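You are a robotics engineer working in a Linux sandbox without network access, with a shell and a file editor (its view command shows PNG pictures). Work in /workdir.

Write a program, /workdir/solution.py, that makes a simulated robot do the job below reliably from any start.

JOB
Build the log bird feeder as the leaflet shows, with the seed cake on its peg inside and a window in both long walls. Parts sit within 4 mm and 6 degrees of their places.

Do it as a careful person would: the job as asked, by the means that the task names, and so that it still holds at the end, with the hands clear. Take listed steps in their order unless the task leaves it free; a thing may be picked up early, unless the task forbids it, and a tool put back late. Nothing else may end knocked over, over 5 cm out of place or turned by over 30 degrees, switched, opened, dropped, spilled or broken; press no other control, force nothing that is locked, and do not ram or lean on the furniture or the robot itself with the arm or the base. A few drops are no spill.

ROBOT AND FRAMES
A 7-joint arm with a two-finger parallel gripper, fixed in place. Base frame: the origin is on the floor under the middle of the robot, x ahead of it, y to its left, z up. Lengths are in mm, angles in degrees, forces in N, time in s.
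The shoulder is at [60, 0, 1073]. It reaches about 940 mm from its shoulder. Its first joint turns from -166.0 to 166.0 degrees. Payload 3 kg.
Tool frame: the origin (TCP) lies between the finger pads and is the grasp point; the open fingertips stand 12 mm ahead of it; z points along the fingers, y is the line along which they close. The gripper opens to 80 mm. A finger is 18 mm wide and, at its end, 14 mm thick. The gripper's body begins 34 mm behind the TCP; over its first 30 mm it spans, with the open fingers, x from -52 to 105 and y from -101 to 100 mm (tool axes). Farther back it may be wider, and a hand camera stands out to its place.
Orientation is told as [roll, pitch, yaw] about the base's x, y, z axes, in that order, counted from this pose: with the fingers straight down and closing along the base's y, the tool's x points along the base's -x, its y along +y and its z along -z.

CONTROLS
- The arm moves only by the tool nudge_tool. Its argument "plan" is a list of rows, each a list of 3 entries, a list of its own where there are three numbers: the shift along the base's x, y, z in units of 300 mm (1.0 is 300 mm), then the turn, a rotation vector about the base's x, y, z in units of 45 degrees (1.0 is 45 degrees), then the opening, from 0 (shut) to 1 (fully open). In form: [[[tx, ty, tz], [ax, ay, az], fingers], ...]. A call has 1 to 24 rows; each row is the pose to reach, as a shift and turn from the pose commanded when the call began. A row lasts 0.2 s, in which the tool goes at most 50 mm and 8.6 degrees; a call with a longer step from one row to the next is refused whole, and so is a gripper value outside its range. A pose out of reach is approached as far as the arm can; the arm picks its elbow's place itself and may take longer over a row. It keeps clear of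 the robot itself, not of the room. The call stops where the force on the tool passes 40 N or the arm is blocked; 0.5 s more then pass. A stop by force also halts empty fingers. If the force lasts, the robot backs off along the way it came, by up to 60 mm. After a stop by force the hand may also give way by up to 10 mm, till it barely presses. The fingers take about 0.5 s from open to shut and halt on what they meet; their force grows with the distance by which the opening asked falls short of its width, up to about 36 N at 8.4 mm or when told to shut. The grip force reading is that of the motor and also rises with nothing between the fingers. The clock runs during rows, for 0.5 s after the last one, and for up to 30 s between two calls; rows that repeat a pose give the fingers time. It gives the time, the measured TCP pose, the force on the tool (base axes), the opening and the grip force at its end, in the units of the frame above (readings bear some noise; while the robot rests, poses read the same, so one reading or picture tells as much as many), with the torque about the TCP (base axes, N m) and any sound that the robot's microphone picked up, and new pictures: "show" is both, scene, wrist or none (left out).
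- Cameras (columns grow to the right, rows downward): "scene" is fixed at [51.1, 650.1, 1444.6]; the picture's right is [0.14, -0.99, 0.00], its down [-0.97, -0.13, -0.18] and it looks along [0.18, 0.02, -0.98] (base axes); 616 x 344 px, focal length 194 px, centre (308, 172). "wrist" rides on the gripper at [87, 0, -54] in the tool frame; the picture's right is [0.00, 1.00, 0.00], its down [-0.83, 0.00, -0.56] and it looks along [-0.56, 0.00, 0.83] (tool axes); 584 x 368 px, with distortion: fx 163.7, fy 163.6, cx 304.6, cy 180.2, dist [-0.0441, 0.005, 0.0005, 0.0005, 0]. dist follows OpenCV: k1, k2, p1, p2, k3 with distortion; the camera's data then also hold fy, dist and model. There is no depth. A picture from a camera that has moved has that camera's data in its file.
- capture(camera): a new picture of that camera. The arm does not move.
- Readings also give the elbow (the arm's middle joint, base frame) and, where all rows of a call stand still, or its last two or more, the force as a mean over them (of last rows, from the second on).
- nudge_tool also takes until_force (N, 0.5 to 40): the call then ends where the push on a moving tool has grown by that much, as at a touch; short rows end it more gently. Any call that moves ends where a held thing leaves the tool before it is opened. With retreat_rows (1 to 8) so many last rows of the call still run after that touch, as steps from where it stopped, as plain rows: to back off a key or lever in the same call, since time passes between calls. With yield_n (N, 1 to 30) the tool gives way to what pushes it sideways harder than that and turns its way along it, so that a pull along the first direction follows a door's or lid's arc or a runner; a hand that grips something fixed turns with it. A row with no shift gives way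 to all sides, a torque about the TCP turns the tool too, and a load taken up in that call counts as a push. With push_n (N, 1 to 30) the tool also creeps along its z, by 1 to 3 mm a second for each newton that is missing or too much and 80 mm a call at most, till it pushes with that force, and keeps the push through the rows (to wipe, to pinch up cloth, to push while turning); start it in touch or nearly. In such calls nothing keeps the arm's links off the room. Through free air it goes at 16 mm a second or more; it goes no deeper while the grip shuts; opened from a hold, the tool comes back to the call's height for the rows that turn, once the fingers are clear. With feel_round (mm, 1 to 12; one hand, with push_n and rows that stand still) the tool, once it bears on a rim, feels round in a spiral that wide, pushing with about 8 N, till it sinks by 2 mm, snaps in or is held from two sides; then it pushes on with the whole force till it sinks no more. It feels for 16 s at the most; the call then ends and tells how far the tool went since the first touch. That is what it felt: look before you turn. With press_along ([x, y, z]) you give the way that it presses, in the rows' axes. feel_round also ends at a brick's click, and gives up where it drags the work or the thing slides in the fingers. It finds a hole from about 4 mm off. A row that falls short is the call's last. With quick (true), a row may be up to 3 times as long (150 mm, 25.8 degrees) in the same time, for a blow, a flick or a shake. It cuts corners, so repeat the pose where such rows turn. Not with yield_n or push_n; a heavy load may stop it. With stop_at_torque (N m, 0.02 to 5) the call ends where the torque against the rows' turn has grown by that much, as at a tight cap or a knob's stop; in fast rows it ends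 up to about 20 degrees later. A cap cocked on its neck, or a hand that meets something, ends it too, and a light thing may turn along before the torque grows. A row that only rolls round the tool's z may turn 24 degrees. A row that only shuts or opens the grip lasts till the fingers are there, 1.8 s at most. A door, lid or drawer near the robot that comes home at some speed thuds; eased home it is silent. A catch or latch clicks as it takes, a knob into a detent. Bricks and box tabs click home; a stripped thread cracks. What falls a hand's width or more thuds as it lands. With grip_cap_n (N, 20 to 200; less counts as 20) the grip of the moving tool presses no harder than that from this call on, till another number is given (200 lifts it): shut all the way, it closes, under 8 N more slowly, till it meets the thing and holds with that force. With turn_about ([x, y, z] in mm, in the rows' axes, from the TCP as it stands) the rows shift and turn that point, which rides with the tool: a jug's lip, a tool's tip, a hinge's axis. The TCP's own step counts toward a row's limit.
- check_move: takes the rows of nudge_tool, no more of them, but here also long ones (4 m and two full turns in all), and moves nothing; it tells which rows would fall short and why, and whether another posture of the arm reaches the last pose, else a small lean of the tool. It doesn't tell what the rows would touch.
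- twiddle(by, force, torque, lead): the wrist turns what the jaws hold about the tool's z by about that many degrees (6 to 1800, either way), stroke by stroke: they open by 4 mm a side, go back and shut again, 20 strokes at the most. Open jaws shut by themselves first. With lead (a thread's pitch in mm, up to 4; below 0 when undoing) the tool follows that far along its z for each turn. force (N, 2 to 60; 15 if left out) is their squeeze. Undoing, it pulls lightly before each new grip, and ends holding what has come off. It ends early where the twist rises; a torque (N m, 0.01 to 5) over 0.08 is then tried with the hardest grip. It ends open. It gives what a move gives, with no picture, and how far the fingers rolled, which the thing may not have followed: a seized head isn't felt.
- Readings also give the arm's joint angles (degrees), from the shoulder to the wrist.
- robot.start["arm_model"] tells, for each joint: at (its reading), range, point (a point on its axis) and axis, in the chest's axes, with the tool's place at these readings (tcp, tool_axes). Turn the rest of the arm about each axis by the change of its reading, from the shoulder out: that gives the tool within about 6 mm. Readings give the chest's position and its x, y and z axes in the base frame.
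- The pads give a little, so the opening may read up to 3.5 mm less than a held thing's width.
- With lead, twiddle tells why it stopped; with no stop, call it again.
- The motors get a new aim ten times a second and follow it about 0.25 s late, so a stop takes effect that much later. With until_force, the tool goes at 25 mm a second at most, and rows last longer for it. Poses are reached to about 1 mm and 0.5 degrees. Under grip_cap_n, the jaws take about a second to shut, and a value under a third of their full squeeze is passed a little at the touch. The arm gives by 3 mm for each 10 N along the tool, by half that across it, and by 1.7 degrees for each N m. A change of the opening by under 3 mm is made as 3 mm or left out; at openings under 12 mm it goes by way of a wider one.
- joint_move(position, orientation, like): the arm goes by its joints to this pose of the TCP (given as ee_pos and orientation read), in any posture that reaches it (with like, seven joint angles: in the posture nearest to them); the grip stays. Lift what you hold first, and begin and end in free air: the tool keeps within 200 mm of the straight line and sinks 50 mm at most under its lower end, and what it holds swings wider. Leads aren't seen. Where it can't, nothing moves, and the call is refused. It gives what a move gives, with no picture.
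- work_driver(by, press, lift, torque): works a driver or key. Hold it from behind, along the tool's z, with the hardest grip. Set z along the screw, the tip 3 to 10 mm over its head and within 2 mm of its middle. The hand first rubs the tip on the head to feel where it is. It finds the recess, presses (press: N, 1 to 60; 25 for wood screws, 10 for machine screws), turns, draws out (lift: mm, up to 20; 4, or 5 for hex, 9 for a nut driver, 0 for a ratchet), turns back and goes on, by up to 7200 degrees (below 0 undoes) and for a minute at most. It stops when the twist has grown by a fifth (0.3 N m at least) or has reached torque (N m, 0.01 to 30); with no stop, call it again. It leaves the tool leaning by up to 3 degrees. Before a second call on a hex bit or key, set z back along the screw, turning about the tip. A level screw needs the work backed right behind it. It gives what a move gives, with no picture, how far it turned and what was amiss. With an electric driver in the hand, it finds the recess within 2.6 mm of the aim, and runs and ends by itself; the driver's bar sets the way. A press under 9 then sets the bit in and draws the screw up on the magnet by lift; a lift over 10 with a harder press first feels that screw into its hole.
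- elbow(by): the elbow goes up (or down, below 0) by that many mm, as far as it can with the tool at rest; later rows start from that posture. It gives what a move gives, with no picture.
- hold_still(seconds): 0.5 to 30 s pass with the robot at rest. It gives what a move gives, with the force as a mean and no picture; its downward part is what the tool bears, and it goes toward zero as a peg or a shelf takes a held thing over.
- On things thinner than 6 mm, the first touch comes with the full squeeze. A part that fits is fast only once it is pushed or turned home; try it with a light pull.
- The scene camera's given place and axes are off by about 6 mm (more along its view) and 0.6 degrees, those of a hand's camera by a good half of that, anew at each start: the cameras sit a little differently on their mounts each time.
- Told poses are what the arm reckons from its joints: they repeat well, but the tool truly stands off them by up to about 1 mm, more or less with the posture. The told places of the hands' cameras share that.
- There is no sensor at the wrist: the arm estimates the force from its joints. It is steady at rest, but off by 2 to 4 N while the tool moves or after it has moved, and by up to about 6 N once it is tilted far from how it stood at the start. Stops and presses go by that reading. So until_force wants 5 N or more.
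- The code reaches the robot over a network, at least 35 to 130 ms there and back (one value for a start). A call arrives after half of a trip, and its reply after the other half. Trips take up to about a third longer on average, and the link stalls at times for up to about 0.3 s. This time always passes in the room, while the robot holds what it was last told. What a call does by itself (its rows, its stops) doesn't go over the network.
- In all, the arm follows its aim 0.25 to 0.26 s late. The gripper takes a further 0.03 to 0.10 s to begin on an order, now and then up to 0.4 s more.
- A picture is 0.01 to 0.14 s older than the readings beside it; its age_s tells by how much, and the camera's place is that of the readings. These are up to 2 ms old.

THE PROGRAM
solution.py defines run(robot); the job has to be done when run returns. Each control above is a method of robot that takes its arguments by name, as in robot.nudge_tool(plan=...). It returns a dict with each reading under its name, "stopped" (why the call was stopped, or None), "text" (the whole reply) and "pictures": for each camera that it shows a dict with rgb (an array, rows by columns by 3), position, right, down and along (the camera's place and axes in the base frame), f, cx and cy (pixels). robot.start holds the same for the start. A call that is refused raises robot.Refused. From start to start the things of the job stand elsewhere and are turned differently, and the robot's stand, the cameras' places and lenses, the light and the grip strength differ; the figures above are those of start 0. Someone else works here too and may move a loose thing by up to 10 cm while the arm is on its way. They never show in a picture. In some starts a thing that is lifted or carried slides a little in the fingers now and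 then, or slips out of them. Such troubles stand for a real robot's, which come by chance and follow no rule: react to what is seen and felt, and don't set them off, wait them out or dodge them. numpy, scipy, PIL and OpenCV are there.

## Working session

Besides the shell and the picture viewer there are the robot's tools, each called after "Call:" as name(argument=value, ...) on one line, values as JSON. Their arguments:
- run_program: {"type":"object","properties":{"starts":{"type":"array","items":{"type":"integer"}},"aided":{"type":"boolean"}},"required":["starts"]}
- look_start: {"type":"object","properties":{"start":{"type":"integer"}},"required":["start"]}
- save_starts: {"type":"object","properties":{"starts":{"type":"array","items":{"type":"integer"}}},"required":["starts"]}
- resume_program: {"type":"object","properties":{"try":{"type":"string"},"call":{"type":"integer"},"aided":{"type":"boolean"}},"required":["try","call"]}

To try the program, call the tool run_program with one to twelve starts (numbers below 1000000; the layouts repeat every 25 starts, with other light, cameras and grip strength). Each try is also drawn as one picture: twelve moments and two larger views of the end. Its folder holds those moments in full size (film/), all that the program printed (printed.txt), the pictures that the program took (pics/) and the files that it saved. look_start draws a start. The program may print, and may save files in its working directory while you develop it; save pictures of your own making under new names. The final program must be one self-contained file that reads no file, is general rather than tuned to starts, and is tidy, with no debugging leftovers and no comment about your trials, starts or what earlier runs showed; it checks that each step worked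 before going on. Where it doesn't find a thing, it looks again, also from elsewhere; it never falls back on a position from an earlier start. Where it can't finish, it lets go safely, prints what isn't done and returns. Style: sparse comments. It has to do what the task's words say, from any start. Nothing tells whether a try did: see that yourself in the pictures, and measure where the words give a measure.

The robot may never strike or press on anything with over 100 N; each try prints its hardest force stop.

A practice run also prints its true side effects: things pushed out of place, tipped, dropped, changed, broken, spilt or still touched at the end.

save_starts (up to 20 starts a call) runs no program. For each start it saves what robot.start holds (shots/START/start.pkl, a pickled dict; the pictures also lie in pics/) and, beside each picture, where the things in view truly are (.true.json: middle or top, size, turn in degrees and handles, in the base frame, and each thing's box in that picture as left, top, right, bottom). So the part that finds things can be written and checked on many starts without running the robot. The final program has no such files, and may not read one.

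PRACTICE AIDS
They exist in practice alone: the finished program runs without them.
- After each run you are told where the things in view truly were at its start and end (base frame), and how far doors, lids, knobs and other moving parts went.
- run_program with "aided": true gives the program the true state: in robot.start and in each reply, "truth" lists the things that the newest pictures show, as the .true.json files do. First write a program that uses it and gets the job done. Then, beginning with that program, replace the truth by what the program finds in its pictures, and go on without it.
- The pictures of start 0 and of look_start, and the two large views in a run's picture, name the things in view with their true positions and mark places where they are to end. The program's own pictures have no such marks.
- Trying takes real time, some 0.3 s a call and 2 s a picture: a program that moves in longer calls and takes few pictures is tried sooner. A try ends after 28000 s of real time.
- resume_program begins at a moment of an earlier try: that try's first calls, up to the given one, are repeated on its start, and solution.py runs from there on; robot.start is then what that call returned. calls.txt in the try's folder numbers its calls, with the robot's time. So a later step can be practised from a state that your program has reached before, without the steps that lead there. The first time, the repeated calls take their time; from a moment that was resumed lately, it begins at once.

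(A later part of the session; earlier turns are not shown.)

View /workdir/w/a.png

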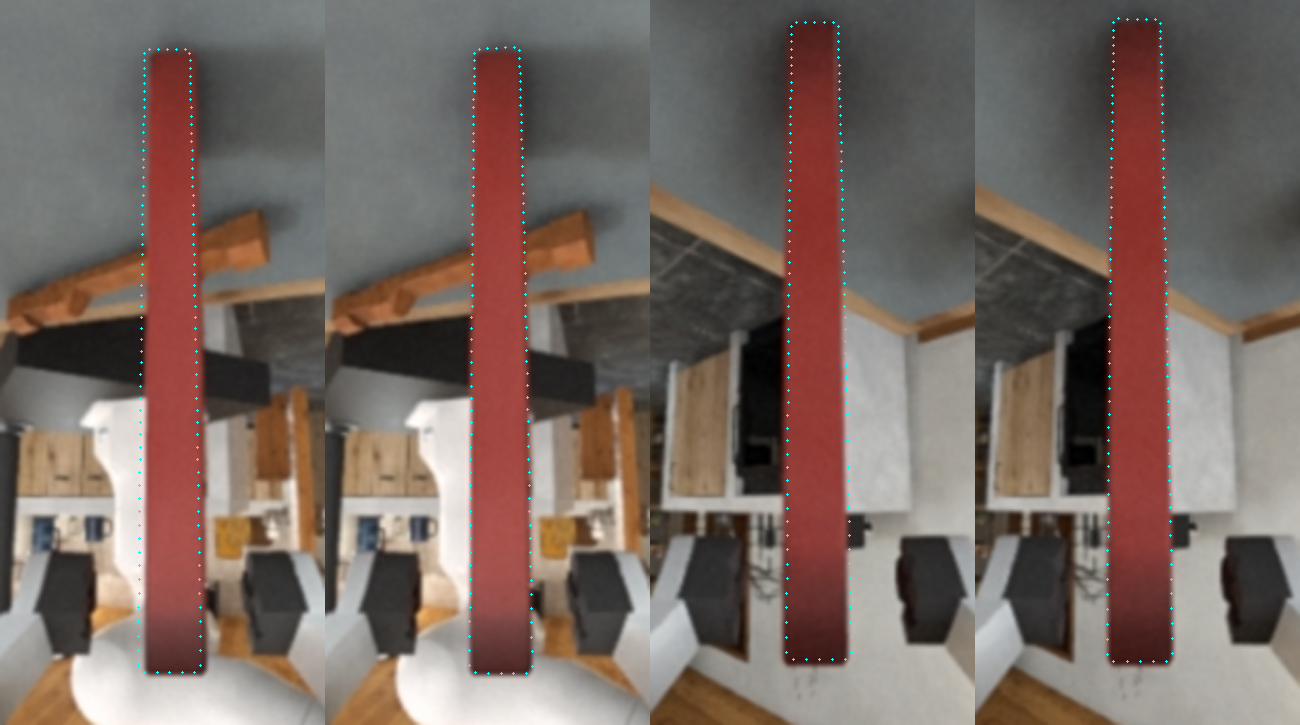

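```bash
cd /workdir; wc -l src/*; cat src/a_shapes.py; cat dev.txt; cat resume.txt 2>/dev/null
```

```text
  222 src/a_shapes.py
  529 src/b_vision.py
  304 src/c_plan.py
  102 src/d_arm.py
  495 src/e_build.py
 1652 total
"""Builds the log bird feeder in the leaflet's order, guided by the hand camera. Units: mm, degrees, N."""
import contextlib
import copy
import functools
import itertools
from collections import Counter, namedtuple

import cv2
import numpy as np
from numpy.linalg import inv
from scipy.optimize import least_squares
from scipy.spatial.transform import Rotation

X, Y, Z = np.eye(3)


# ---------------------------------------------------------------- poses

def shift(x=0.0, y=0.0, z=0.0):
    pose = np.eye(4)
    pose[:3, 3] = x, y, z
    return pose


def turn(axis, angle=1.0):
    pose = np.eye(4)
    pose[:3, :3] = Rotation.from_rotvec(np.asarray(axis, float) * angle, degrees=True).as_matrix()
    return pose


def apply(pose, points):
    return np.asarray(points, float) @ pose[:3, :3].T + pose[:3, 3]


def gap(start, goal):
    """Shift and rotation vector from one pose to another, in base axes."""
    rotvec = Rotation.from_matrix(goal[:3, :3] @ start[:3, :3].T).as_rotvec(degrees=True)
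    return goal[:3, 3] - start[:3, 3], rotvec


def moved(pose, step, rotvec=(0, 0, 0)):
    out = pose.copy()
    out[:3, :3] = turn(rotvec)[:3, :3] @ pose[:3, :3]
    out[:3, 3] += step
    return out


def norm(v):
    return np.linalg.norm(v, axis=-1)


def wrap(angle, period=360):
    return (angle + period / 2) % period - period / 2


def heading(v):
    return np.degrees(np.arctan2(v[1], v[0]))


# ---------------------------------------------------------------- solids, as lists of bounding planes

def plane(normal, point):
    normal = np.array(normal, float) / norm(normal)
    return [*normal, normal @ point]


def box(xs, ys, zs):
    return [side for axis, span in zip((X, Y, Z), (xs, ys, zs))
            for side in ([*-axis, -min(span)], [*axis, max(span)])]


def cone(x, y, zs, radius, top=None, sides=18, squash=1.0):
    lean, scale = 0 if top is None else (radius - top) / (zs[1] - zs[0]), np.array([1, squash, 1])
    ring = [np.array([np.cos(a), np.sin(a), 0]) for a in np.arange(sides) * 2 * np.pi / sides]
    return [[0, 0, -1, -zs[0]], [0, 0, 1, zs[1]]] + [plane(d / scale + lean * Z, d * scale * radius + (x, y, zs[0])) for d in ring]


def log_solids(length, notch, window=0, y=0.0, z=12.0, sides=(1, -1)):
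    """An octagonal log with its axis at (y, z); `window` is the side that is cut out, 1 for the top."""
    half, ys = length / 2, (y - 9, y + 9)
    bevels = [plane((0, a, b), (0, y + 4.5 * a, z + 12 * b)) for a in (1, -1) for b in (1, -1)]
    ramp = lambda d: [plane((-d * 13.4, 0, 7.2 * window), (d * 27, 0, z - 1.4 * window))]
    core = (z - 6 * window, z - 1.4 * window) if window else (z - 6 if -1 in sides else z - 1, z + 6)
    solids = [box((-half, half), ys, core)]
    for s in sides:
        zs = (z + 6 * s, z + 12 * s)
        solids += [box((d * (notch + 9.5), d * half), ys, zs) + bevels for d in (1, -1)]
        if s == window:
            solids += [box((0, d * (notch - 9.5)), ys, zs) + bevels + ramp(d) for d in (1, -1)]
            solids += [box((0, d * half), ys, (z - 1.4 * s, z + 6 * s)) + ramp(d) for d in (1, -1)]
        else:
            solids.append(box((9.5 - notch, notch - 9.5), ys, zs) + bevels)
    return solids


def feet(half, notch, width, depth):
    spans = ((-half, -notch - 9.8), (9.8 - notch, notch - 9.8), (notch + 9.8, half))
    return [box(xs, (-width, width), (0, depth)) for xs in spans]


class Shape:
    """A union of coloured convex solids, with sample points on its edges and faces."""

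    def __init__(self, *groups, rings=(), spacing=3.0):
        self.solids = [np.array(s, float) for _, solids in groups for s in solids]
        hues = [hue for hue, solids in groups for _ in solids]
        edges, faces, corners, skin = [], [], [], []
        for planes, hue in zip(self.solids, hues):
            ends = []
            for i, j, a, b in self.segments(planes):
                ends += [a, b]
                count = max(1, round(norm(b - a) / spacing))
                along = (b - a) / norm(b - a)
                points = a + np.outer((np.arange(count) + 0.5) / count, b - a)
                edges += [(p, along, planes[i, :3], planes[j, :3]) for p in points[self.creased(points, planes[i, :3], along)]]
            corners += ends
            faces += [(p, side[:3], hue) for side in planes for p in self.face_points(planes, side, np.array(ends), 7, 14)]
            skin += [self.face_points(planes, side, np.array(ends), spacing, 200) for side in planes]
        for centre, radius in rings:
            for a in np.arange(12) * np.pi / 6:
                out = np.array([np.cos(a), np.sin(a), 0])
                edges.append((centre + radius * out, np.cross(Z, out), Z, -out))
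        self.points, self.along, self.left, self.right = (np.array(column) for column in zip(*edges))
        self.rounded = (self.left * self.right).sum(1) > 0.92
        self.spots, self.normals, self.hues = (np.array(column) for column in zip(*faces))
        self.corners = np.unique(np.round(corners, 2), axis=0)
        self.skin = np.vstack(skin + [self.points, self.corners]).astype(np.float32)
        self.low, self.high = self.corners.min(0), self.corners.max(0)
        self.middle = (self.low + self.high) / 2
        self.radius = norm(self.corners - self.middle).max()

    @staticmethod
    def segments(planes):
        for i, j in itertools.combinations(range(len(planes)), 2):
            along = np.cross(planes[i, :3], planes[j, :3])
            if norm(along) < 1e-6:
                continue
            along /= norm(along)
            point = np.linalg.solve([planes[i, :3], planes[j, :3], along], [planes[i, 3], planes[j, 3], 0])
            room, rate = planes[:, 3] - planes[:, :3] @ point, planes[:, :3] @ along
            if (room[abs(rate) < 1e-9] < -1e-6).any():
                continue
            first, last = (room[rate < -1e-9] / rate[rate < -1e-9]).max(), (room[rate > 1e-9] / rate[rate > 1e-9]).min()
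            if last - first > 0.4:
                yield i, j, point + first * along, point + last * along

    def creased(self, points, normal, along):
        angles = (np.arange(48) + 0.5) * np.pi / 24
        circle = np.outer(np.cos(angles), normal) + np.outer(np.sin(angles), np.cross(along, normal))
        filled = (self.distance(points[:, None] + 0.15 * circle) < 1e-6).mean(1)
        return (abs(filled - 0.5) > 0.03) & (filled < 0.97)

    def face_points(self, planes, side, corners, spacing, most):
        corners = corners[abs(corners @ side[:3] - side[3]) < 1e-4]
        if len(corners) < 3:
            return np.zeros((0, 3))
        u = np.cross(side[:3], Y if abs(side[0]) > 0.9 else X)
        axes = np.array([u, np.cross(side[:3], u)]) / norm(u)
        flat = corners @ axes.T
        ticks = [a + (b - a) * (np.arange(n) + 0.5) / n
                 for a, b in zip(flat.min(0), flat.max(0)) for n in [int(np.clip((b - a) / spacing, 1, most))]]
        points = np.array(list(itertools.product(*ticks))) @ axes + side[:3] * side[3]
        points = points[(points @ planes[:, :3].T < planes[:, 3] + 1e-4).all(1)]
        return points[self.distance(points + 0.3 * side[:3]) > 0]

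    def distance(self, points):
        """A lower bound of the distance to the shape; below zero inside it."""
        return np.min([(points @ planes[:, :3].T - planes[:, 3]).max(-1) for planes in self.solids], axis=0)

    def hides(self, points, eye):
        hidden = np.zeros(len(points), bool)
        rays = eye - points
        rays[abs(rays) < 1e-9] = 1e-9
        a, b = (self.low - points) / rays, (self.high - points) / rays
        near = np.nonzero(np.maximum(np.minimum(a, b).max(1), 0) <= np.maximum(a, b).min(1) + 1e-6)[0]
        points, rays = points[near], rays[near] / norm(rays[near])[:, None]
        for planes in self.solids if len(near) else ():
            rate = rays @ planes[:, :3].T
            reach = (planes[:, 3] - 0.03 - points @ planes[:, :3].T) / np.where(abs(rate) < 1e-9, 1e-9, rate)
            enter, leave = np.where(rate < -1e-9, reach, -1e9).max(1), np.where(rate > -1e-9, reach, 1e9).min(1)
            hidden[near] |= (enter < leave) & (leave > 0.4)
        return hidden


# ---------------------------------------------------------------- the kit

PALE, BOARD, RUST, DARK, SEED, RED, GREEN, MAT, PAPER = range(9)
SLOPE = 24.0


def gable_solids():
    solids = feet(82.8, 58, 9, 6)
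    for d in (1, -1):
        roof = [plane((d * np.tan(np.radians(SLOPE)), 0, 1), (d * 82.8, 0, 15.6))]
        solids += [box((0, d * 82.8), (-9, 9), (6, 35.6)) + roof, box((d * 7.6, d * 82.8), (-9, 9), (35.6, 60)) + roof]
    return solids


def roof_solids():
    spans = ((-81.8, -48.35), (-39.65, 39.65), (48.35, 81.8))
    return ([box(xs, (-52.8, -20.4), (0, 6.5)) for xs in [(-81.8, 81.8)]] + [box(xs, (-20.4, -8.8), (0, 6.5)) for xs in spans]
            + [box((-81.8, 81.8), (-8.8, 52.8), (0, 6.5))])


# Each part has x along its length and its origin under its middle; the floor's is under the cake's peg.
SHAPES = {
    "floor": Shape((BOARD, [box((-90, 90), (-105, 75), (0, 14.9))]),
                   (RUST, [s for y in (44, -44) for s in log_solids(166, 58, y=y, z=16, sides=(1,))]),
                   (PALE, [cone(0, 0, (14.9, 34.5), 3.9)] + [cone(x, -88, (14.9, 26.7), 2.9) for x in (40, -40)])),
    "cake": Shape((SEED, [cone(0, 0, (0, 23.5), 24.8, sides=30)]), rings=[(z * Z, 5.3) for z in (0, 23.5)]),
    "pinched cake": Shape((SEED, [cone(0, 0, (0.3, 23.5), 24.8, sides=30, squash=0.955)]), rings=[(z * Z, 5.1) for z in (0, 23.5)]),
    "short log": Shape((PALE, log_solids(138, 44))),
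    "notch-up log": Shape((RUST, log_solids(166, 58, window=1))),
    "notch-down log": Shape((RUST, log_solids(166, 58, window=-1))),
    "perch": Shape((GREEN, [s for x in (40, -40) for s in (cone(x, 0, (0, 31.8), 7.9), cone(x, 0, (31.8, 34.9), 7.9, 4.9))]
                    + [box((-40, 40), (-4.8, 4.8), (18.6, 28.6))])),
    "gable": Shape((RUST, gable_solids()), (PALE, [cone(x, 0, (30, 47.6), 3) for x in (45, -45)])),
    "ridge": Shape((RED, feet(85.5, 44, 6.8, 7.6) + [box((-85.5, 85.5), (-6.8, 6.8), (7.6, 39.6))])),
    "roof half": Shape((DARK, roof_solids()), (PALE, [box((-81.3, 81.3), (11.3, 22.6), (6.5, 19.4))])),
    "leaflet": Shape((PAPER, [box((-210, 210), (0, 300), (5, 265))
                              + [plane((0, d * 3 ** 0.5, 1), (0, 150, 264.8)) for d in (1, -1)]]), spacing=4),
}
skip=031 exp=exp_drop.py kinds=gable,short_log,perch/perch,notch-up_log,ridge,gable
019_start6 0
```

```bash
cd /workdir; cat src/b_vision.py
```

```text
# ---------------------------------------------------------------- pictures

CAMERA = np.array([86.6, 0, -53.7])
PADS = np.array([(4.4, 45.5, 1.6), (4.4, -45.5, 1.6)])
TONES = np.array([[0.267, 0.267, 0.267], [1, 0, -1], [1, -1, 0]], np.float32)


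def finger_solids(width, pad=0.0):
    solids = []
    for d in (1, -1):
        inner = width / 2 - pad
        outer = width / 2 + pad
        solids.append(box((-9 - pad, 9 + pad), (d * inner, d * (outer + 14.5)), (-6.5 - pad, 12 + pad)))
        solids.append(box((-10 - pad, 10 + pad), (d * (inner + 4), d * (outer + 26.5)), (-36, -5))
                      + [plane((0, d * 18, 11), (0, d * (outer + 15.5), -6))])
    return solids


class Blocker(Shape):
    """A shape that only ever stands in the way."""

    def __init__(self, solids, low, high):
        self.solids, self.low, self.high = [np.array(s, float) for s in solids], np.array(low), np.array(high)


class View:
    """A picture of the hand camera; `mount` holds the shared correction of the camera's place."""

    def __init__(self, picture, tool, width, mount):
        self.lens, self.mount = {k: v for k, v in picture.items() if k != "rgb"}, mount
        axes = np.array([picture[k] for k in ("right", "down", "along")]).T
        self.told = shift(*picture["position"])
        self.told[:3, :3] = Rotation.from_matrix(axes).as_matrix()
        self.tool = moved(tool, self.told[:3, 3] - apply(tool, CAMERA))
        self.image = cv2.GaussianBlur(picture["rgb"].astype(np.int16) * 64, (0, 0), 0.6)
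        self.hand = Blocker(finger_solids(width, 1.5) + [box((-24, 24), (-110, 110), (-100, -33))],
                            (-25, -110, -100), (25, 110, 15))

    @property
    def pose(self):
        return self.told @ self.mount

    @property
    def eye(self):
        return self.pose[:3, 3]

    def project(self, points):
        p = self.lens
        local = apply(inv(self.pose), points)
        depth = np.maximum(local[..., 2], 1e-3)
        x, y = np.clip(local[..., 0] / depth, -3, 3), np.clip(local[..., 1] / depth, -3, 3)
        k1, k2, p1, p2, k3 = p.get("dist", np.zeros(5))
        r2 = x * x + y * y
        scale = 1 + r2 * (k1 + r2 * (k2 + r2 * k3))
        return np.stack([(x * scale + 2 * p1 * x * y + p2 * (r2 + 2 * x * x)) * p["f"] + p["cx"],
                         (y * scale + p1 * (r2 + 2 * y * y) + 2 * p2 * x * y) * p.get("fy", p["f"]) + p["cy"]], -1)

    def framed(self, pixels, border=5):
        rows, columns = self.image.shape[:2]
        x, y = pixels[..., 0], pixels[..., 1]
        return (x > border) & (y > border) & (x < columns - 1 - border) & (y < rows - 1 - border)

    def sees(self, points, bodies=()):
        """Which points lie in the picture, hidden neither by the hand nor by the bodies."""
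        seen = np.nonzero(self.framed(self.project(points)))[0]
        for shape, pose in [(self.hand, self.tool)] + [(b.shape, b.pose) for b in bodies]:
            back = inv(pose)
            seen = seen[~shape.hides(apply(back, points[seen]), apply(back, self.eye))]
        return seen

    def colours(self, pixels, how=cv2.INTER_LINEAR):
        return cv2.remap(self.image, pixels.astype(np.float32), None, how) / np.float32(64)

    def overlook(self, points):
        """The colours at a grid of points, and how steeply they are seen; 0 where they aren't."""
        pixels, rays = self.project(points), self.eye - points
        fingertips = self.project(apply(self.tool, (11, 0, 14)))[1] - 4
        steepness = rays[..., 2] / np.sqrt(np.einsum("...a,...a", rays, rays))
        return self.colours(pixels), np.float32(steepness * (self.framed(pixels, 2) & (pixels[..., 1] < fingertips)))

    def edge_strength(self, pixels, normals, reach):
        """The picture's gradient across each edge point, in half pixels out to `reach`."""
        steps = np.arange(-np.ceil(reach) - 1, np.ceil(reach) + 1.1, 0.5)
        line = pixels[:, None] + steps[:, None] * normals[:, None]
        side = 0.8 * normals[:, None, ::-1] * (1, -1)
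        profile = sum(self.colours(line + d * side, cv2.INTER_CUBIC) for d in (1, -1)) @ TONES.T / 2
        return steps[1:-1], norm(profile[:, 2:] - profile[:, :-2])

    def find_edges(self, pixels, normals, reach):
        steps, strength = self.edge_strength(pixels, normals, reach)
        inner = strength[:, 1:-1]
        peaks = np.where((inner >= strength[:, :-2]) & (inner > strength[:, 2:]), inner, 0)
        best = (np.sqrt(peaks) * np.exp(-(steps[1:-1] / reach) ** 2)).argmax(1)
        rows = np.arange(len(best))
        a, b, c = (strength[rows, best + k] for k in range(3))
        return steps[best + 1] + 0.5 * np.clip(0.5 * (a - c) / np.minimum(a - 2 * b + c, -1e-6), -1, 1), peaks[rows, best]


class Part:
    def __init__(self, kind, pose):
        self.kind, self.pose, self.score = kind, pose, 0.0
        self.step = self.slot = None
        self.propped = False

    @property
    def shape(self):
        return SHAPES[self.kind]

    @property
    def middle(self):
        return apply(self.pose, self.shape.middle)

    @property
    def skin(self):
        return apply(self.pose, self.shape.skin)

    def near(self, others, margin=60):
        return [o for o in others if o is not self and norm(o.middle - self.middle) < o.shape.radius + self.shape.radius + margin]


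def visible_edges(part, view, others):
    shape = part.shape
    towards = apply(inv(part.pose), view.eye) - shape.points
    outline = ((shape.left * towards).sum(1) > 0) != ((shape.right * towards).sum(1) > 0)
    chosen = np.nonzero(outline | ~shape.rounded)[0]
    return chosen[view.sees(apply(part.pose, shape.points[chosen]), [part] + part.near(others))]


def edge_geometry(part, view, chosen):
    """Edge points, their pixels and normals in the picture, and pixels moved per mm along each base axis."""
    points = apply(part.pose, part.shape.points[chosen])
    pixels = view.project(points)
    rates = (view.project(points[:, None] + 0.05 * np.eye(3)) - pixels[:, None]) / 0.05
    along = np.einsum("na,nab->nb", part.shape.along[chosen] @ part.pose[:3, :3].T, rates)
    normals = along[:, ::-1] * (-1, 1) / (norm(along)[:, None] + 1e-9)
    return points, pixels, normals, np.einsum("nab,nb->na", rates, normals)


def edge_terms(part, view, chosen, reach):
    points, pixels, normals, rates = edge_geometry(part, view, chosen)
    error, strength = view.find_edges(pixels, normals, reach)
    weight = np.minimum(strength / 14, 1) ** 2 * np.maximum(1 - (error / reach) ** 2, 0) ** 2 / (1 + (error / (0.35 * reach)) ** 2)
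    return points, rates, error, weight


def twist_rates(points, rates, centre):
    return np.hstack([rates, np.radians(np.cross(points - centre, rates))])


FLAT, PROPPED = np.array([20, 20, 1e-3, 1e-3, 1e-3, 20]), np.array([20, 20, 4, 4, 4, 20])


def fit(parts, views, others=(), reaches=(4, 3, 2, 1.5), slack=FLAT, axes=np.eye(3)):
    """Moves the parts as one onto their edges in the pictures; `slack` is their freedom along and about `axes`."""
    basis = np.kron(np.eye(2), axes)
    stiffness = basis @ np.diag(1 / np.asarray(slack, float) ** 2) @ basis.T
    total = np.zeros(6)
    for i, reach in enumerate(reaches):
        if i == 0 or reach >= 3 and len(parts) == 1 or i == len(reaches) - 2:
            seen = [(part, view, visible_edges(part, view, [*parts, *others])) for part in parts for view in views]
        lhs, rhs, middle = stiffness.copy(), -stiffness @ total, parts[0].middle
        for part, view, chosen in seen:
            if len(chosen):
                points, rates, error, weight = edge_terms(part, view, chosen, reach)
                jacobian = twist_rates(points, rates, middle)
                lhs += jacobian.T @ (jacobian * weight[:, None])
                rhs += jacobian.T @ (weight * error)
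        step = np.linalg.solve(lhs, rhs)
        total += step
        for part in parts:
            part.pose = shift(*middle + step[:3]) @ turn(step[3:]) @ shift(*-middle) @ part.pose


def locate_camera(views):
    """A first guess of the camera's place on its mount, from where the dark pads of the open fingers show."""
    view, spots = views[0], []
    pads, brightest = apply(view.tool, PADS), np.max([v.image[..., 1] for v in views], axis=0)
    for x, y in view.project(pads).astype(int):
        window = brightest[y - 40:y + 40, x - 50:x + 50]
        _, _, stats, centres = cv2.connectedComponentsWithStats(np.uint8(window < 0.7 * window.min() + 0.3 * np.median(window)))
        spots.append(centres[1 + stats[1:, cv2.CC_STAT_AREA].argmax()] + (x - 50, y - 40))

    def misfit(place):
        view.mount[:3, 3] = place
        return (view.project(pads) - spots).ravel()

    misfit(least_squares(misfit, np.zeros(3)).x)


def calibrate(parts, views, table, reaches, stiffness=0.3):
    """Fits the camera's mount, the table's height and the parts lying on it together; returns that height."""
    mount, place = views[0].mount, shift(*views[0].mount[:3, 3])
    prior = np.repeat([stiffness, 20 + 10 * stiffness], 3)
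    for i, reach in enumerate(reaches):
        if i % 2 == 0:
            seen = [(k, view, visible_edges(part, view, parts)) for k, part in enumerate(parts) for view in views
                    if norm(part.middle - view.eye) < 2.2 * (view.eye[2] - table)]
        size = 7 + 3 * len(parts)
        lhs, rhs = np.eye(size) * 0.01, np.zeros(size)
        lhs[:6, :6] += np.diag(prior)
        rhs[:6] -= prior * np.concatenate(gap(place, mount))
        for k, view, chosen in seen:
            if len(chosen):
                points, rates, error, weight = edge_terms(parts[k], view, chosen, reach)
                camera = -twist_rates(points, rates, view.eye) @ np.kron(np.eye(2), view.pose[:3, :3])
                jacobian = np.hstack([camera, twist_rates(points, rates, parts[k].middle)[:, [2, 0, 1, 5]]])
                index = np.r_[:7, 7 + 3 * k:10 + 3 * k]
                lhs[np.ix_(index, index)] += jacobian.T @ (jacobian * weight[:, None])
                rhs[index] += jacobian.T @ (weight * error)
        step = np.linalg.solve(lhs, rhs)
        mount[:] = mount @ shift(*step[:3]) @ turn(step[3:6])
        table += step[6]
        for part, (dx, dy, yaw) in zip(parts, step[7:].reshape(-1, 3)):
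            middle = part.middle
            part.pose = shift(*middle + (dx, dy, step[6])) @ turn(Z, yaw) @ shift(*-middle) @ part.pose
    return table


# ---------------------------------------------------------------- finding parts

# Hue and its tolerance, then the ranges of saturation and of brightness, all relative to the table's mat.
HUES = {PALE: (57, 9, (0.33, 1.2), (-0.5, 1)), BOARD: (56, 9, (0.36, 1.2), (-0.6, 0.6)), RUST: (42, 9, (0.42, 1.6), (-1.6, 0.35)),
        DARK: (42, 20, (0.15, 0.5), (-1.5, -0.1)), SEED: (66, 10, (0.22, 0.8), (-0.3, 1)), RED: (4, 18, (0.5, 3), (-2.5, 0)),
        GREEN: (130, 35, (0.25, 2), (-2, 0.2)), MAT: (0, 1e4, (-1, 0.03), (-1, 1)), PAPER: (50, 25, (0.14, 0.3), (0, 1))}
CELL = 3.0
SHADE = 0.8
FOUND, SURE = 0.3, 0.55


def tint(rgb, mat):
    logs = np.log(np.maximum(rgb, 4) / mat).astype(np.float32)
    red, blue = logs[..., 0] - logs[..., 1], logs[..., 2] - logs[..., 1]
    return np.degrees(np.arctan2(-blue, red)), np.hypot(red, blue), logs[..., 1]


def likeness(tints, hue, shade=0.0):
    angle, saturation, brightness = tints
    centre, spread, (dull, vivid), (dim, bright) = HUES[hue]
    outside = (np.maximum(np.maximum(dull - saturation, saturation - vivid), 0) / 0.07) ** 2
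    outside += (np.maximum(np.maximum(dim - shade - brightness, brightness - bright), 0) / 0.2) ** 2
    return np.exp(-outside - (wrap(angle - centre) / spread) ** 4 / 2)


def resting(kind, roll=0, pitch=0):
    """The part's pose when it lies at the origin, rolled about its length or stood on end."""
    pose = turn(Y, pitch) @ turn(X, roll)
    corners = apply(pose, SHAPES[kind].corners)
    middle = apply(pose, SHAPES[kind].middle)
    return shift(-middle[0], -middle[1], -corners[:, 2].min()) @ pose


def grid(low, high, height, cell):
    x, y = np.meshgrid(*(np.arange(a, b, cell) for a, b in zip(low, high)))
    return np.dstack([x, y, np.full(x.shape, height)])


class Mosaic:
    """The table from above, put together from the views that look at each spot most steeply."""

    def __init__(self, views, low, high, height, cell=CELL):
        self.low, self.cell, self.points = np.array(low, float), cell, grid(low, high, height, cell)
        self.rgb, self.steepness = np.zeros(self.points.shape, np.float32), np.zeros(self.points.shape[:2], np.float32)
        total = self.steepness + np.float32(1e-20)
        for view in views:
            rows, columns = self.cells(view.eye + np.outer((-1.7, 1.7), X + Y) * (view.eye[2] - height))
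            window = np.s_[rows[0]:rows[1] + 1, columns[0]:columns[1] + 1]
            rgb, steepness = view.overlook(self.points[window])
            weight = steepness ** 14
            self.rgb[window] += rgb * weight[..., None]
            total[window] += weight
            self.steepness[window] = np.maximum(self.steepness[window], steepness)
        self.rgb /= total[..., None]

    def covered(self, parts, margin):
        """The cells within `margin` of the parts' outlines."""
        mask = np.zeros(self.rgb.shape[:2], np.uint8)
        for part in parts:
            corners = (apply(part.pose, part.shape.corners)[:, :2] - self.low) / self.cell
            cv2.fillConvexPoly(mask, cv2.convexHull(np.round(corners * 16).astype(np.int32)), 1, shift=4)
        return cv2.distanceTransform(1 - mask, cv2.DIST_L2, 5) <= margin / self.cell

    def cells(self, points):
        index = np.round((np.asarray(points)[..., :2] - self.low) / self.cell).astype(int)
        return np.clip(index[..., 1], 0, len(self.rgb) - 1), np.clip(index[..., 0], 0, self.rgb.shape[1] - 1)


def footprint_kernels(shape, pose):
    """For each colour of the part's top, a kernel that rewards it inside and punishes it around."""
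    half = int(shape.radius / CELL) + 5
    top = np.full((2 * half + 1,) * 2, -1)
    spots = apply(pose, shape.spots)
    upward = np.nonzero(shape.normals @ pose[2, :3] > 0.3)[0]
    for k in upward[np.argsort(spots[upward, 2])]:
        column, row = np.round(spots[k, :2] / CELL).astype(int) + half
        top[row - 1:row + 2, column - 1:column + 2] = shape.hues[k]
    outline = cv2.convexHull(np.round((apply(pose, shape.corners)[:, :2] / CELL + half) * 16).astype(np.int32))
    body = cv2.fillConvexPoly(np.zeros(top.shape, np.uint8), outline, 1, shift=4)
    ring = (cv2.dilate(body, np.ones((7, 7))) - cv2.dilate(body, np.ones((3, 3)))).astype(np.float32)
    ring[:, ~body.any(0)] *= body.sum(1).max() / body.sum(0).max() / 2 + 0.5
    kernels = {hue: ((top == hue) & (body > 0)).astype(np.float32) for hue in set(top[body > 0]) - {-1}}
    kernels = {hue: k for hue, k in kernels.items() if k.sum() > 0.08 * body.sum()}
    main = max(kernels, key=lambda hue: kernels[hue].sum())
    kernels = {hue: k / k.sum() / len(kernels) for hue, k in kernels.items()}
    kernels[main] -= 0.7 * ring / ring.sum()
    return kernels


def best_matches(mosaic, maps, kernels, yaws, count, apart, least=0.3):
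    best, best_yaw = np.full(mosaic.rgb.shape[:2], -1, np.float32), np.zeros(mosaic.rgb.shape[:2])
    for yaw in yaws:
        score = 0
        for hue, kernel in kernels.items():
            spin = cv2.getRotationMatrix2D((len(kernel) // 2,) * 2, -float(yaw), 1)
            score = score + cv2.filter2D(maps[hue], -1, cv2.warpAffine(kernel, spin, kernel.shape), borderType=cv2.BORDER_CONSTANT)
        best_yaw[score > best] = yaw
        best = np.maximum(best, score)
    for _ in range(count):
        cell = np.unravel_index(best.argmax(), best.shape)
        if best[cell] < least:
            return
        yield mosaic.points[cell][:2], best_yaw[cell]
        offset = (mosaic.points - mosaic.points[cell]) @ turn(Z, best_yaw[cell])[:3, :3]
        best[(abs(offset[..., 0]) < apart[0]) & (abs(offset[..., 1]) < apart[1])] = -1


def edge_share(part, views, others):
    """The share of the part's edges that the pictures show, with most weight on the least supported direction."""
    found, expected = np.zeros((3, 3)), np.eye(3) * 1e-3
    for view in views:
        chosen = visible_edges(part, view, others)
        if len(chosen) >= 10:
            points, pixels, normals, rates = edge_geometry(part, view, chosen)
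            error, strength = view.find_edges(pixels, normals, 2)
            jacobian = twist_rates(points, rates, part.middle)[:, [0, 1, 5 if part.kind != "cake" else 2]] / np.median(norm(rates))
            expected += jacobian.T @ jacobian
            found += jacobian.T @ (jacobian * (np.clip(strength / 4 - 0.5, 0, 1) * np.exp(-(error / 0.9) ** 2))[:, None])
    shares = np.linalg.eigvals(np.linalg.solve(expected, found)).real
    return float(shares.min() + shares.mean()) / 2


def colour_share(part, views, others, mat):
    """The share of the part's faces that show its colours."""
    spots, normals, matches = apply(part.pose, part.shape.spots), part.shape.normals @ part.pose[:3, :3].T, [[0]]
    for view in views:
        facing = np.nonzero((normals * (view.eye - spots)).sum(1) > 0.4 * norm(view.eye - spots))[0]
        facing = facing[view.sees(spots[facing], [part] + part.near(others))]
        if len(facing):
            tints, hues = tint(view.colours(view.project(spots[facing])[None])[0], mat), part.shape.hues[facing]
            matches += [likeness(tints, hue, SHADE)[hues == hue] for hue in set(hues)]
    return float(np.concatenate(matches).mean())


def evidence(part, views, others, mat):
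    return edge_share(part, views, others) * colour_share(part, views, others, mat)


def nearest_views(views, point, count):
    views = [v for v in views if len(v.sees(point + 20 * np.array([X, -X, Y, -Y]))) > 2]
    return sorted(views, key=lambda v: norm(v.eye - point))[:count]


def overlap(a, b):
    return bool(a.near([b], 0)) and (b.shape.distance(apply(inv(b.pose) @ a.pose, a.shape.spots)) < 1.5).mean() > 0.08


def settle(part, views, others, mat, coarse=4):
    """Fits a loose part to the nearest views and scores it."""
    close = nearest_views(views, part.middle, 3)
    scale = max([1] + [300 / norm(v.eye - part.middle) for v in close])
    slack = (PROPPED if part.propped else FLAT) * (1, 1, 1, 1, 1, 1e-4 if part.kind == "cake" else 1)
    fit([part], close, others, (coarse * scale, 0.75 * coarse * scale, 3, 2, 1.5), slack)
    part.score = evidence(part, close, others, mat)
    return part


def prop(part, others, table):
    """Lifts a part that lies on the table onto the others in its way, to the line that bears its middle highest."""
    xs = np.linspace(-1, 1, 20) * part.shape.high[0]
    points = (np.vstack([p.skin for p in others]) - (*part.middle[:2], table)) @ turn(Z, heading(part.pose[:, 0]))[:3, :3]
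    points = points[abs(points[:, 1]) < 7]
    tops = np.array([points[abs(points[:, 0] - x) < 4.5, 2].max(initial=0) for x in xs])
    slopes = (tops[10:] - tops[:10, None]) / (xs[10:] - xs[:10, None])
    heights = tops[10:] - slopes * xs[10:]
    tilt = np.degrees(np.arctan(slopes.flat[heights.argmax()]))
    part.pose, part.propped = moved(part.pose, heights.max() * Z, tilt * np.cross(part.pose[:3, 0], Z)), True
    return part


def guesses(family, spot, yaw, table):
    for kind, roll in family:
        for flip in (0, 180) if kind in ("floor", "roof half") or roll % 180 else (0,):
            yield Part(kind, shift(spot[0], spot[1], table) @ turn(Z, yaw + flip) @ resting(kind, roll))


def freedom(part, views, others, table, mat):
    """The share of the ground just round the part that shows no unknown wood."""
    outline = np.vstack([part.skin[::25] * (1, 1, 0) + (dx, dy, table) for dx in (-10, 10) for dy in (-10, 10)])
    pixels = [(view, view.project(outline[view.sees(outline, [part] + part.near(others))])) for view in nearest_views(views, part.middle, 3)]
    return np.concatenate([[1]] + [warmth(view.colours(seen[None])[0], mat) < 0.42 for view, seen in pixels if len(seen)]).mean()


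def identify(part, family, views, others, table, mat):
    """The member of the family that fits best about where this part lies."""
    tried = []
    for nudge in ((0, 0), (0, 7), (0, -7), (10, 0), (-10, 0), (0, 13), (0, -13)):
        yaw = heading(part.pose[:, 0])
        for guess in guesses(family, part.middle + turn(Z, yaw)[:3, :2] @ nudge, yaw, table):
            tried.append(settle(prop(guess, others, table) if part.propped else guess, views, others, mat))
        best = max(tried, key=lambda p: p.score)
        if best.score > SURE:
            break
        part = best if best.score > FOUND else part
    if best.score < SURE:
        best.score *= min(freedom(best, views, others, table, mat) / 0.9, 1) ** 4
    return best


def distinct(parts, known):
    """The best of the parts first, without those that stand in another's place."""
    kept = []
    for part in sorted(parts, key=lambda p: -p.score):
        if not any(overlap(part, p) or overlap(p, part) for p in [*kept, *known]):
            kept.append(part)
    return kept


def candidates(kind, roll, count, views, low, high, table, mat, known, lift=0):
    """Spots and headings where the colours of a part show, if it lies this high over the table."""
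    shape, rest = SHAPES[kind], resting(kind, roll)
    extent = np.ptp(apply(rest, shape.corners), axis=0)
    mosaic = Mosaic(views, low, high, table + lift + (10 if kind == "roof half" else min(0.7 * extent[2], 24)))
    kernels, tints, unclaimed = footprint_kernels(shape, rest), tint(mosaic.rgb, mat), ~mosaic.covered(known, 3)
    maps = {hue: likeness(tints, hue) * np.maximum(unclaimed, 0.5 * (lift > 0)) for hue in kernels}
    yaws = [0] if kind == "cake" else np.arange(0, 360 if kind in ("floor", "roof half") or roll % 180 else 180, 4)
    return best_matches(mosaic, maps, kernels, yaws, count, extent * (0.5, 0.8, 0))


def detect(family, count, views, low, high, table, mat, known=(), least=0.2, lifts=(0,)):
    """Finds up to `count` parts on the table or, with lifts, on the known ones; a family lists look-alikes as (kind, roll)."""
    found = []
    for (kind, roll), lift in itertools.product(family, lifts):
        for spot, yaw in candidates(kind, roll, 2 * count + 2, views, low, high, table, mat, known, lift) if roll % 90 == 0 else ():
            found += [settle(prop(p, known, table) if lift else p, views, known, mat) for p in guesses([(kind, roll)], spot, yaw, table)]
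    chosen = distinct([p for p in found if p.score > least / 5], known)[:count + 4]
    for k, part in enumerate(chosen):
        others = [p for p in chosen if p is not part and p.score > FOUND / 2] + list(known)
        chosen[k] = identify(part, family, views, others, table, mat)
    return distinct([p for p in chosen if p.score > least], known)[:count]


def find_leaflet(views, low, high, table, mat, facing):
    """The leaflet, in a list; it stands like a tent and is found by its lower edge on the mat."""
    mosaic = Mosaic(views, low, high, table + 5)
    maps = {hue: likeness(tint(mosaic.rgb, mat), hue) for hue in (PAPER, MAT)}
    x, y = np.meshgrid(*[np.arange(-80, 81) * CELL] * 2)
    sheet = (abs(x) < 210) & (y > 0) & (y < 40)
    around = (abs(x) < 235) & (y > -20) & (y < 40) & ~sheet
    sheet, around = np.float32(sheet / sheet.sum()), np.float32(around / around.sum())
    kernels = {PAPER: sheet - around, MAT: around - sheet}
    for spot, yaw in best_matches(mosaic, maps, kernels, facing - 90 + np.arange(-60, 61, 2), 1, (0, 0), 0.8):
        leaflet = Part("leaflet", shift(*spot, table) @ turn(Z, yaw))
        fit([leaflet], sorted(views, key=lambda v: norm(v.eye - leaflet.pose[:3, 3]))[:5], reaches=(6, 4, 3, 2))
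        return [leaflet]
    return []


class Ground:
    """The extent of the mat, and points that outline unknown things on it."""

    def __init__(self, views, low, high, table, mat, known):
        self.mosaic = Mosaic(views, low, high, table, 6.0)
        claimed = np.any([self.mosaic.covered([p], np.clip(0.6 * p.shape.high[2], 12, 30)) for p in known], axis=0)
        bare = (likeness(tint(self.mosaic.rgb, mat), MAT) > 0.5) & (self.mosaic.steepness > 0.6)
        _, labels = cv2.connectedComponents(cv2.erode(np.uint8(bare), np.ones((3, 3))))
        beside = labels[self.mosaic.covered(known[:1], 60) & (labels > 0)]
        outline = cv2.convexHull(cv2.findNonZero(np.uint8(labels == np.bincount(beside, minlength=2).argmax())))
        self.mat = cv2.fillConvexPoly(np.zeros_like(labels, np.uint8), outline, 1) > 0
        heights, misfits = np.r_[8:80:8, 80:280:20], []
        solid = unknown = self.mat & ~claimed
        for height in heights:
            rgb, steepness = map(np.array, zip(*(view.overlook(np.resize(self.mosaic.points[solid] + height * Z, (solid.sum() // 500 + 1, 500, 3)))
                                                 for view in views)))
            rgb, seen = rgb.reshape(len(views), -1, 3)[:, :solid.sum()], steepness.reshape(len(views), -1)[:, :solid.sum()] > 0.45
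            colours, spread, filled = np.log(rgb + 10), np.full(solid.shape, 0.4), solid.copy()
            colours -= (colours * seen[..., None]).sum(0) / (seen.sum(0)[..., None] + 1e-6)
            spread[solid] = np.minimum(((norm(colours) * seen).sum(0) + 0.05) / np.maximum(seen.sum(0) - 1, 0.1), 0.4)
            filled[solid] = ~((likeness(tint(rgb, mat), MAT) > 0.5) & seen).any(0)
            solid, unknown = filled, filled if height == heights[0] else unknown
            misfits.append(np.where(solid, cv2.blur(spread * unknown, (7, 7)), np.inf))
        tops = cv2.dilate(np.float32(heights[np.argmin(misfits, axis=0)] * unknown), np.ones((3, 3)))
        self.clutter = self.mosaic.points[unknown] + np.outer(tops[unknown] + 8, Z)

    def explain(self, part):
        """Forgets the unknown things that were this part."""
        points = apply(inv(part.pose), self.clutter * (1, 1, 0) + part.middle * Z)
        self.clutter = self.clutter[part.shape.distance(points) > 24]

    def holds(self, points):
        return self.mat[self.mosaic.cells(points)].all(-1)


def warmth(rgb, mat):
    red, _, blue = np.moveaxis(rgb / mat, -1, 0)
    return (red - blue) / (red + 0.16)


def table_height(views, low, high, mat):
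    """The height at which the views agree best on the wooden things."""
    def agreement(height):
        rgb, steepness = map(np.array, zip(*(view.overlook(grid(low, high, height, 8.0)) for view in views)))
        seen = steepness > 0.6
        warm = np.clip(warmth(rgb, mat) - 0.23, 0, 0.2) * seen
        pairs = warm.sum(0) ** 2 - (warm ** 2).sum(0)
        return pairs.sum() / (((warm ** 2).sum(0) * (seen.sum(0) - 1)).sum() + 1e-6)

    rough = max(np.arange(560, views[0].eye[2] - 150, 20), key=agreement)
    return max(rough + np.arange(-16, 17, 2), key=agreement) - 10


def find_table(views, low, high):
    """The table's height and the colour of its grey mat; the hand's white body shows the light's colour."""
    grey = np.median([view.image[-8:, 250:350] for view in views], axis=(0, 1, 2)) / 64 * (0.68, 0.73, 0.76)
    table = table_height(views, low, high, grey)
    mosaic = Mosaic(views, low, high, table, 6.0)
    around = cv2.blur(np.float32(warmth(mosaic.rgb, grey) > 0.33), (20, 20)) > 0.15
    plain = np.vstack([mosaic.rgb[around & (tint(mosaic.rgb, grey)[1] < 0.1) & (mosaic.steepness > 0.6)], grey])
    return table, np.median(plain[plain[:, 1] >= np.percentile(plain[:, 1], 35)], axis=0)
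```

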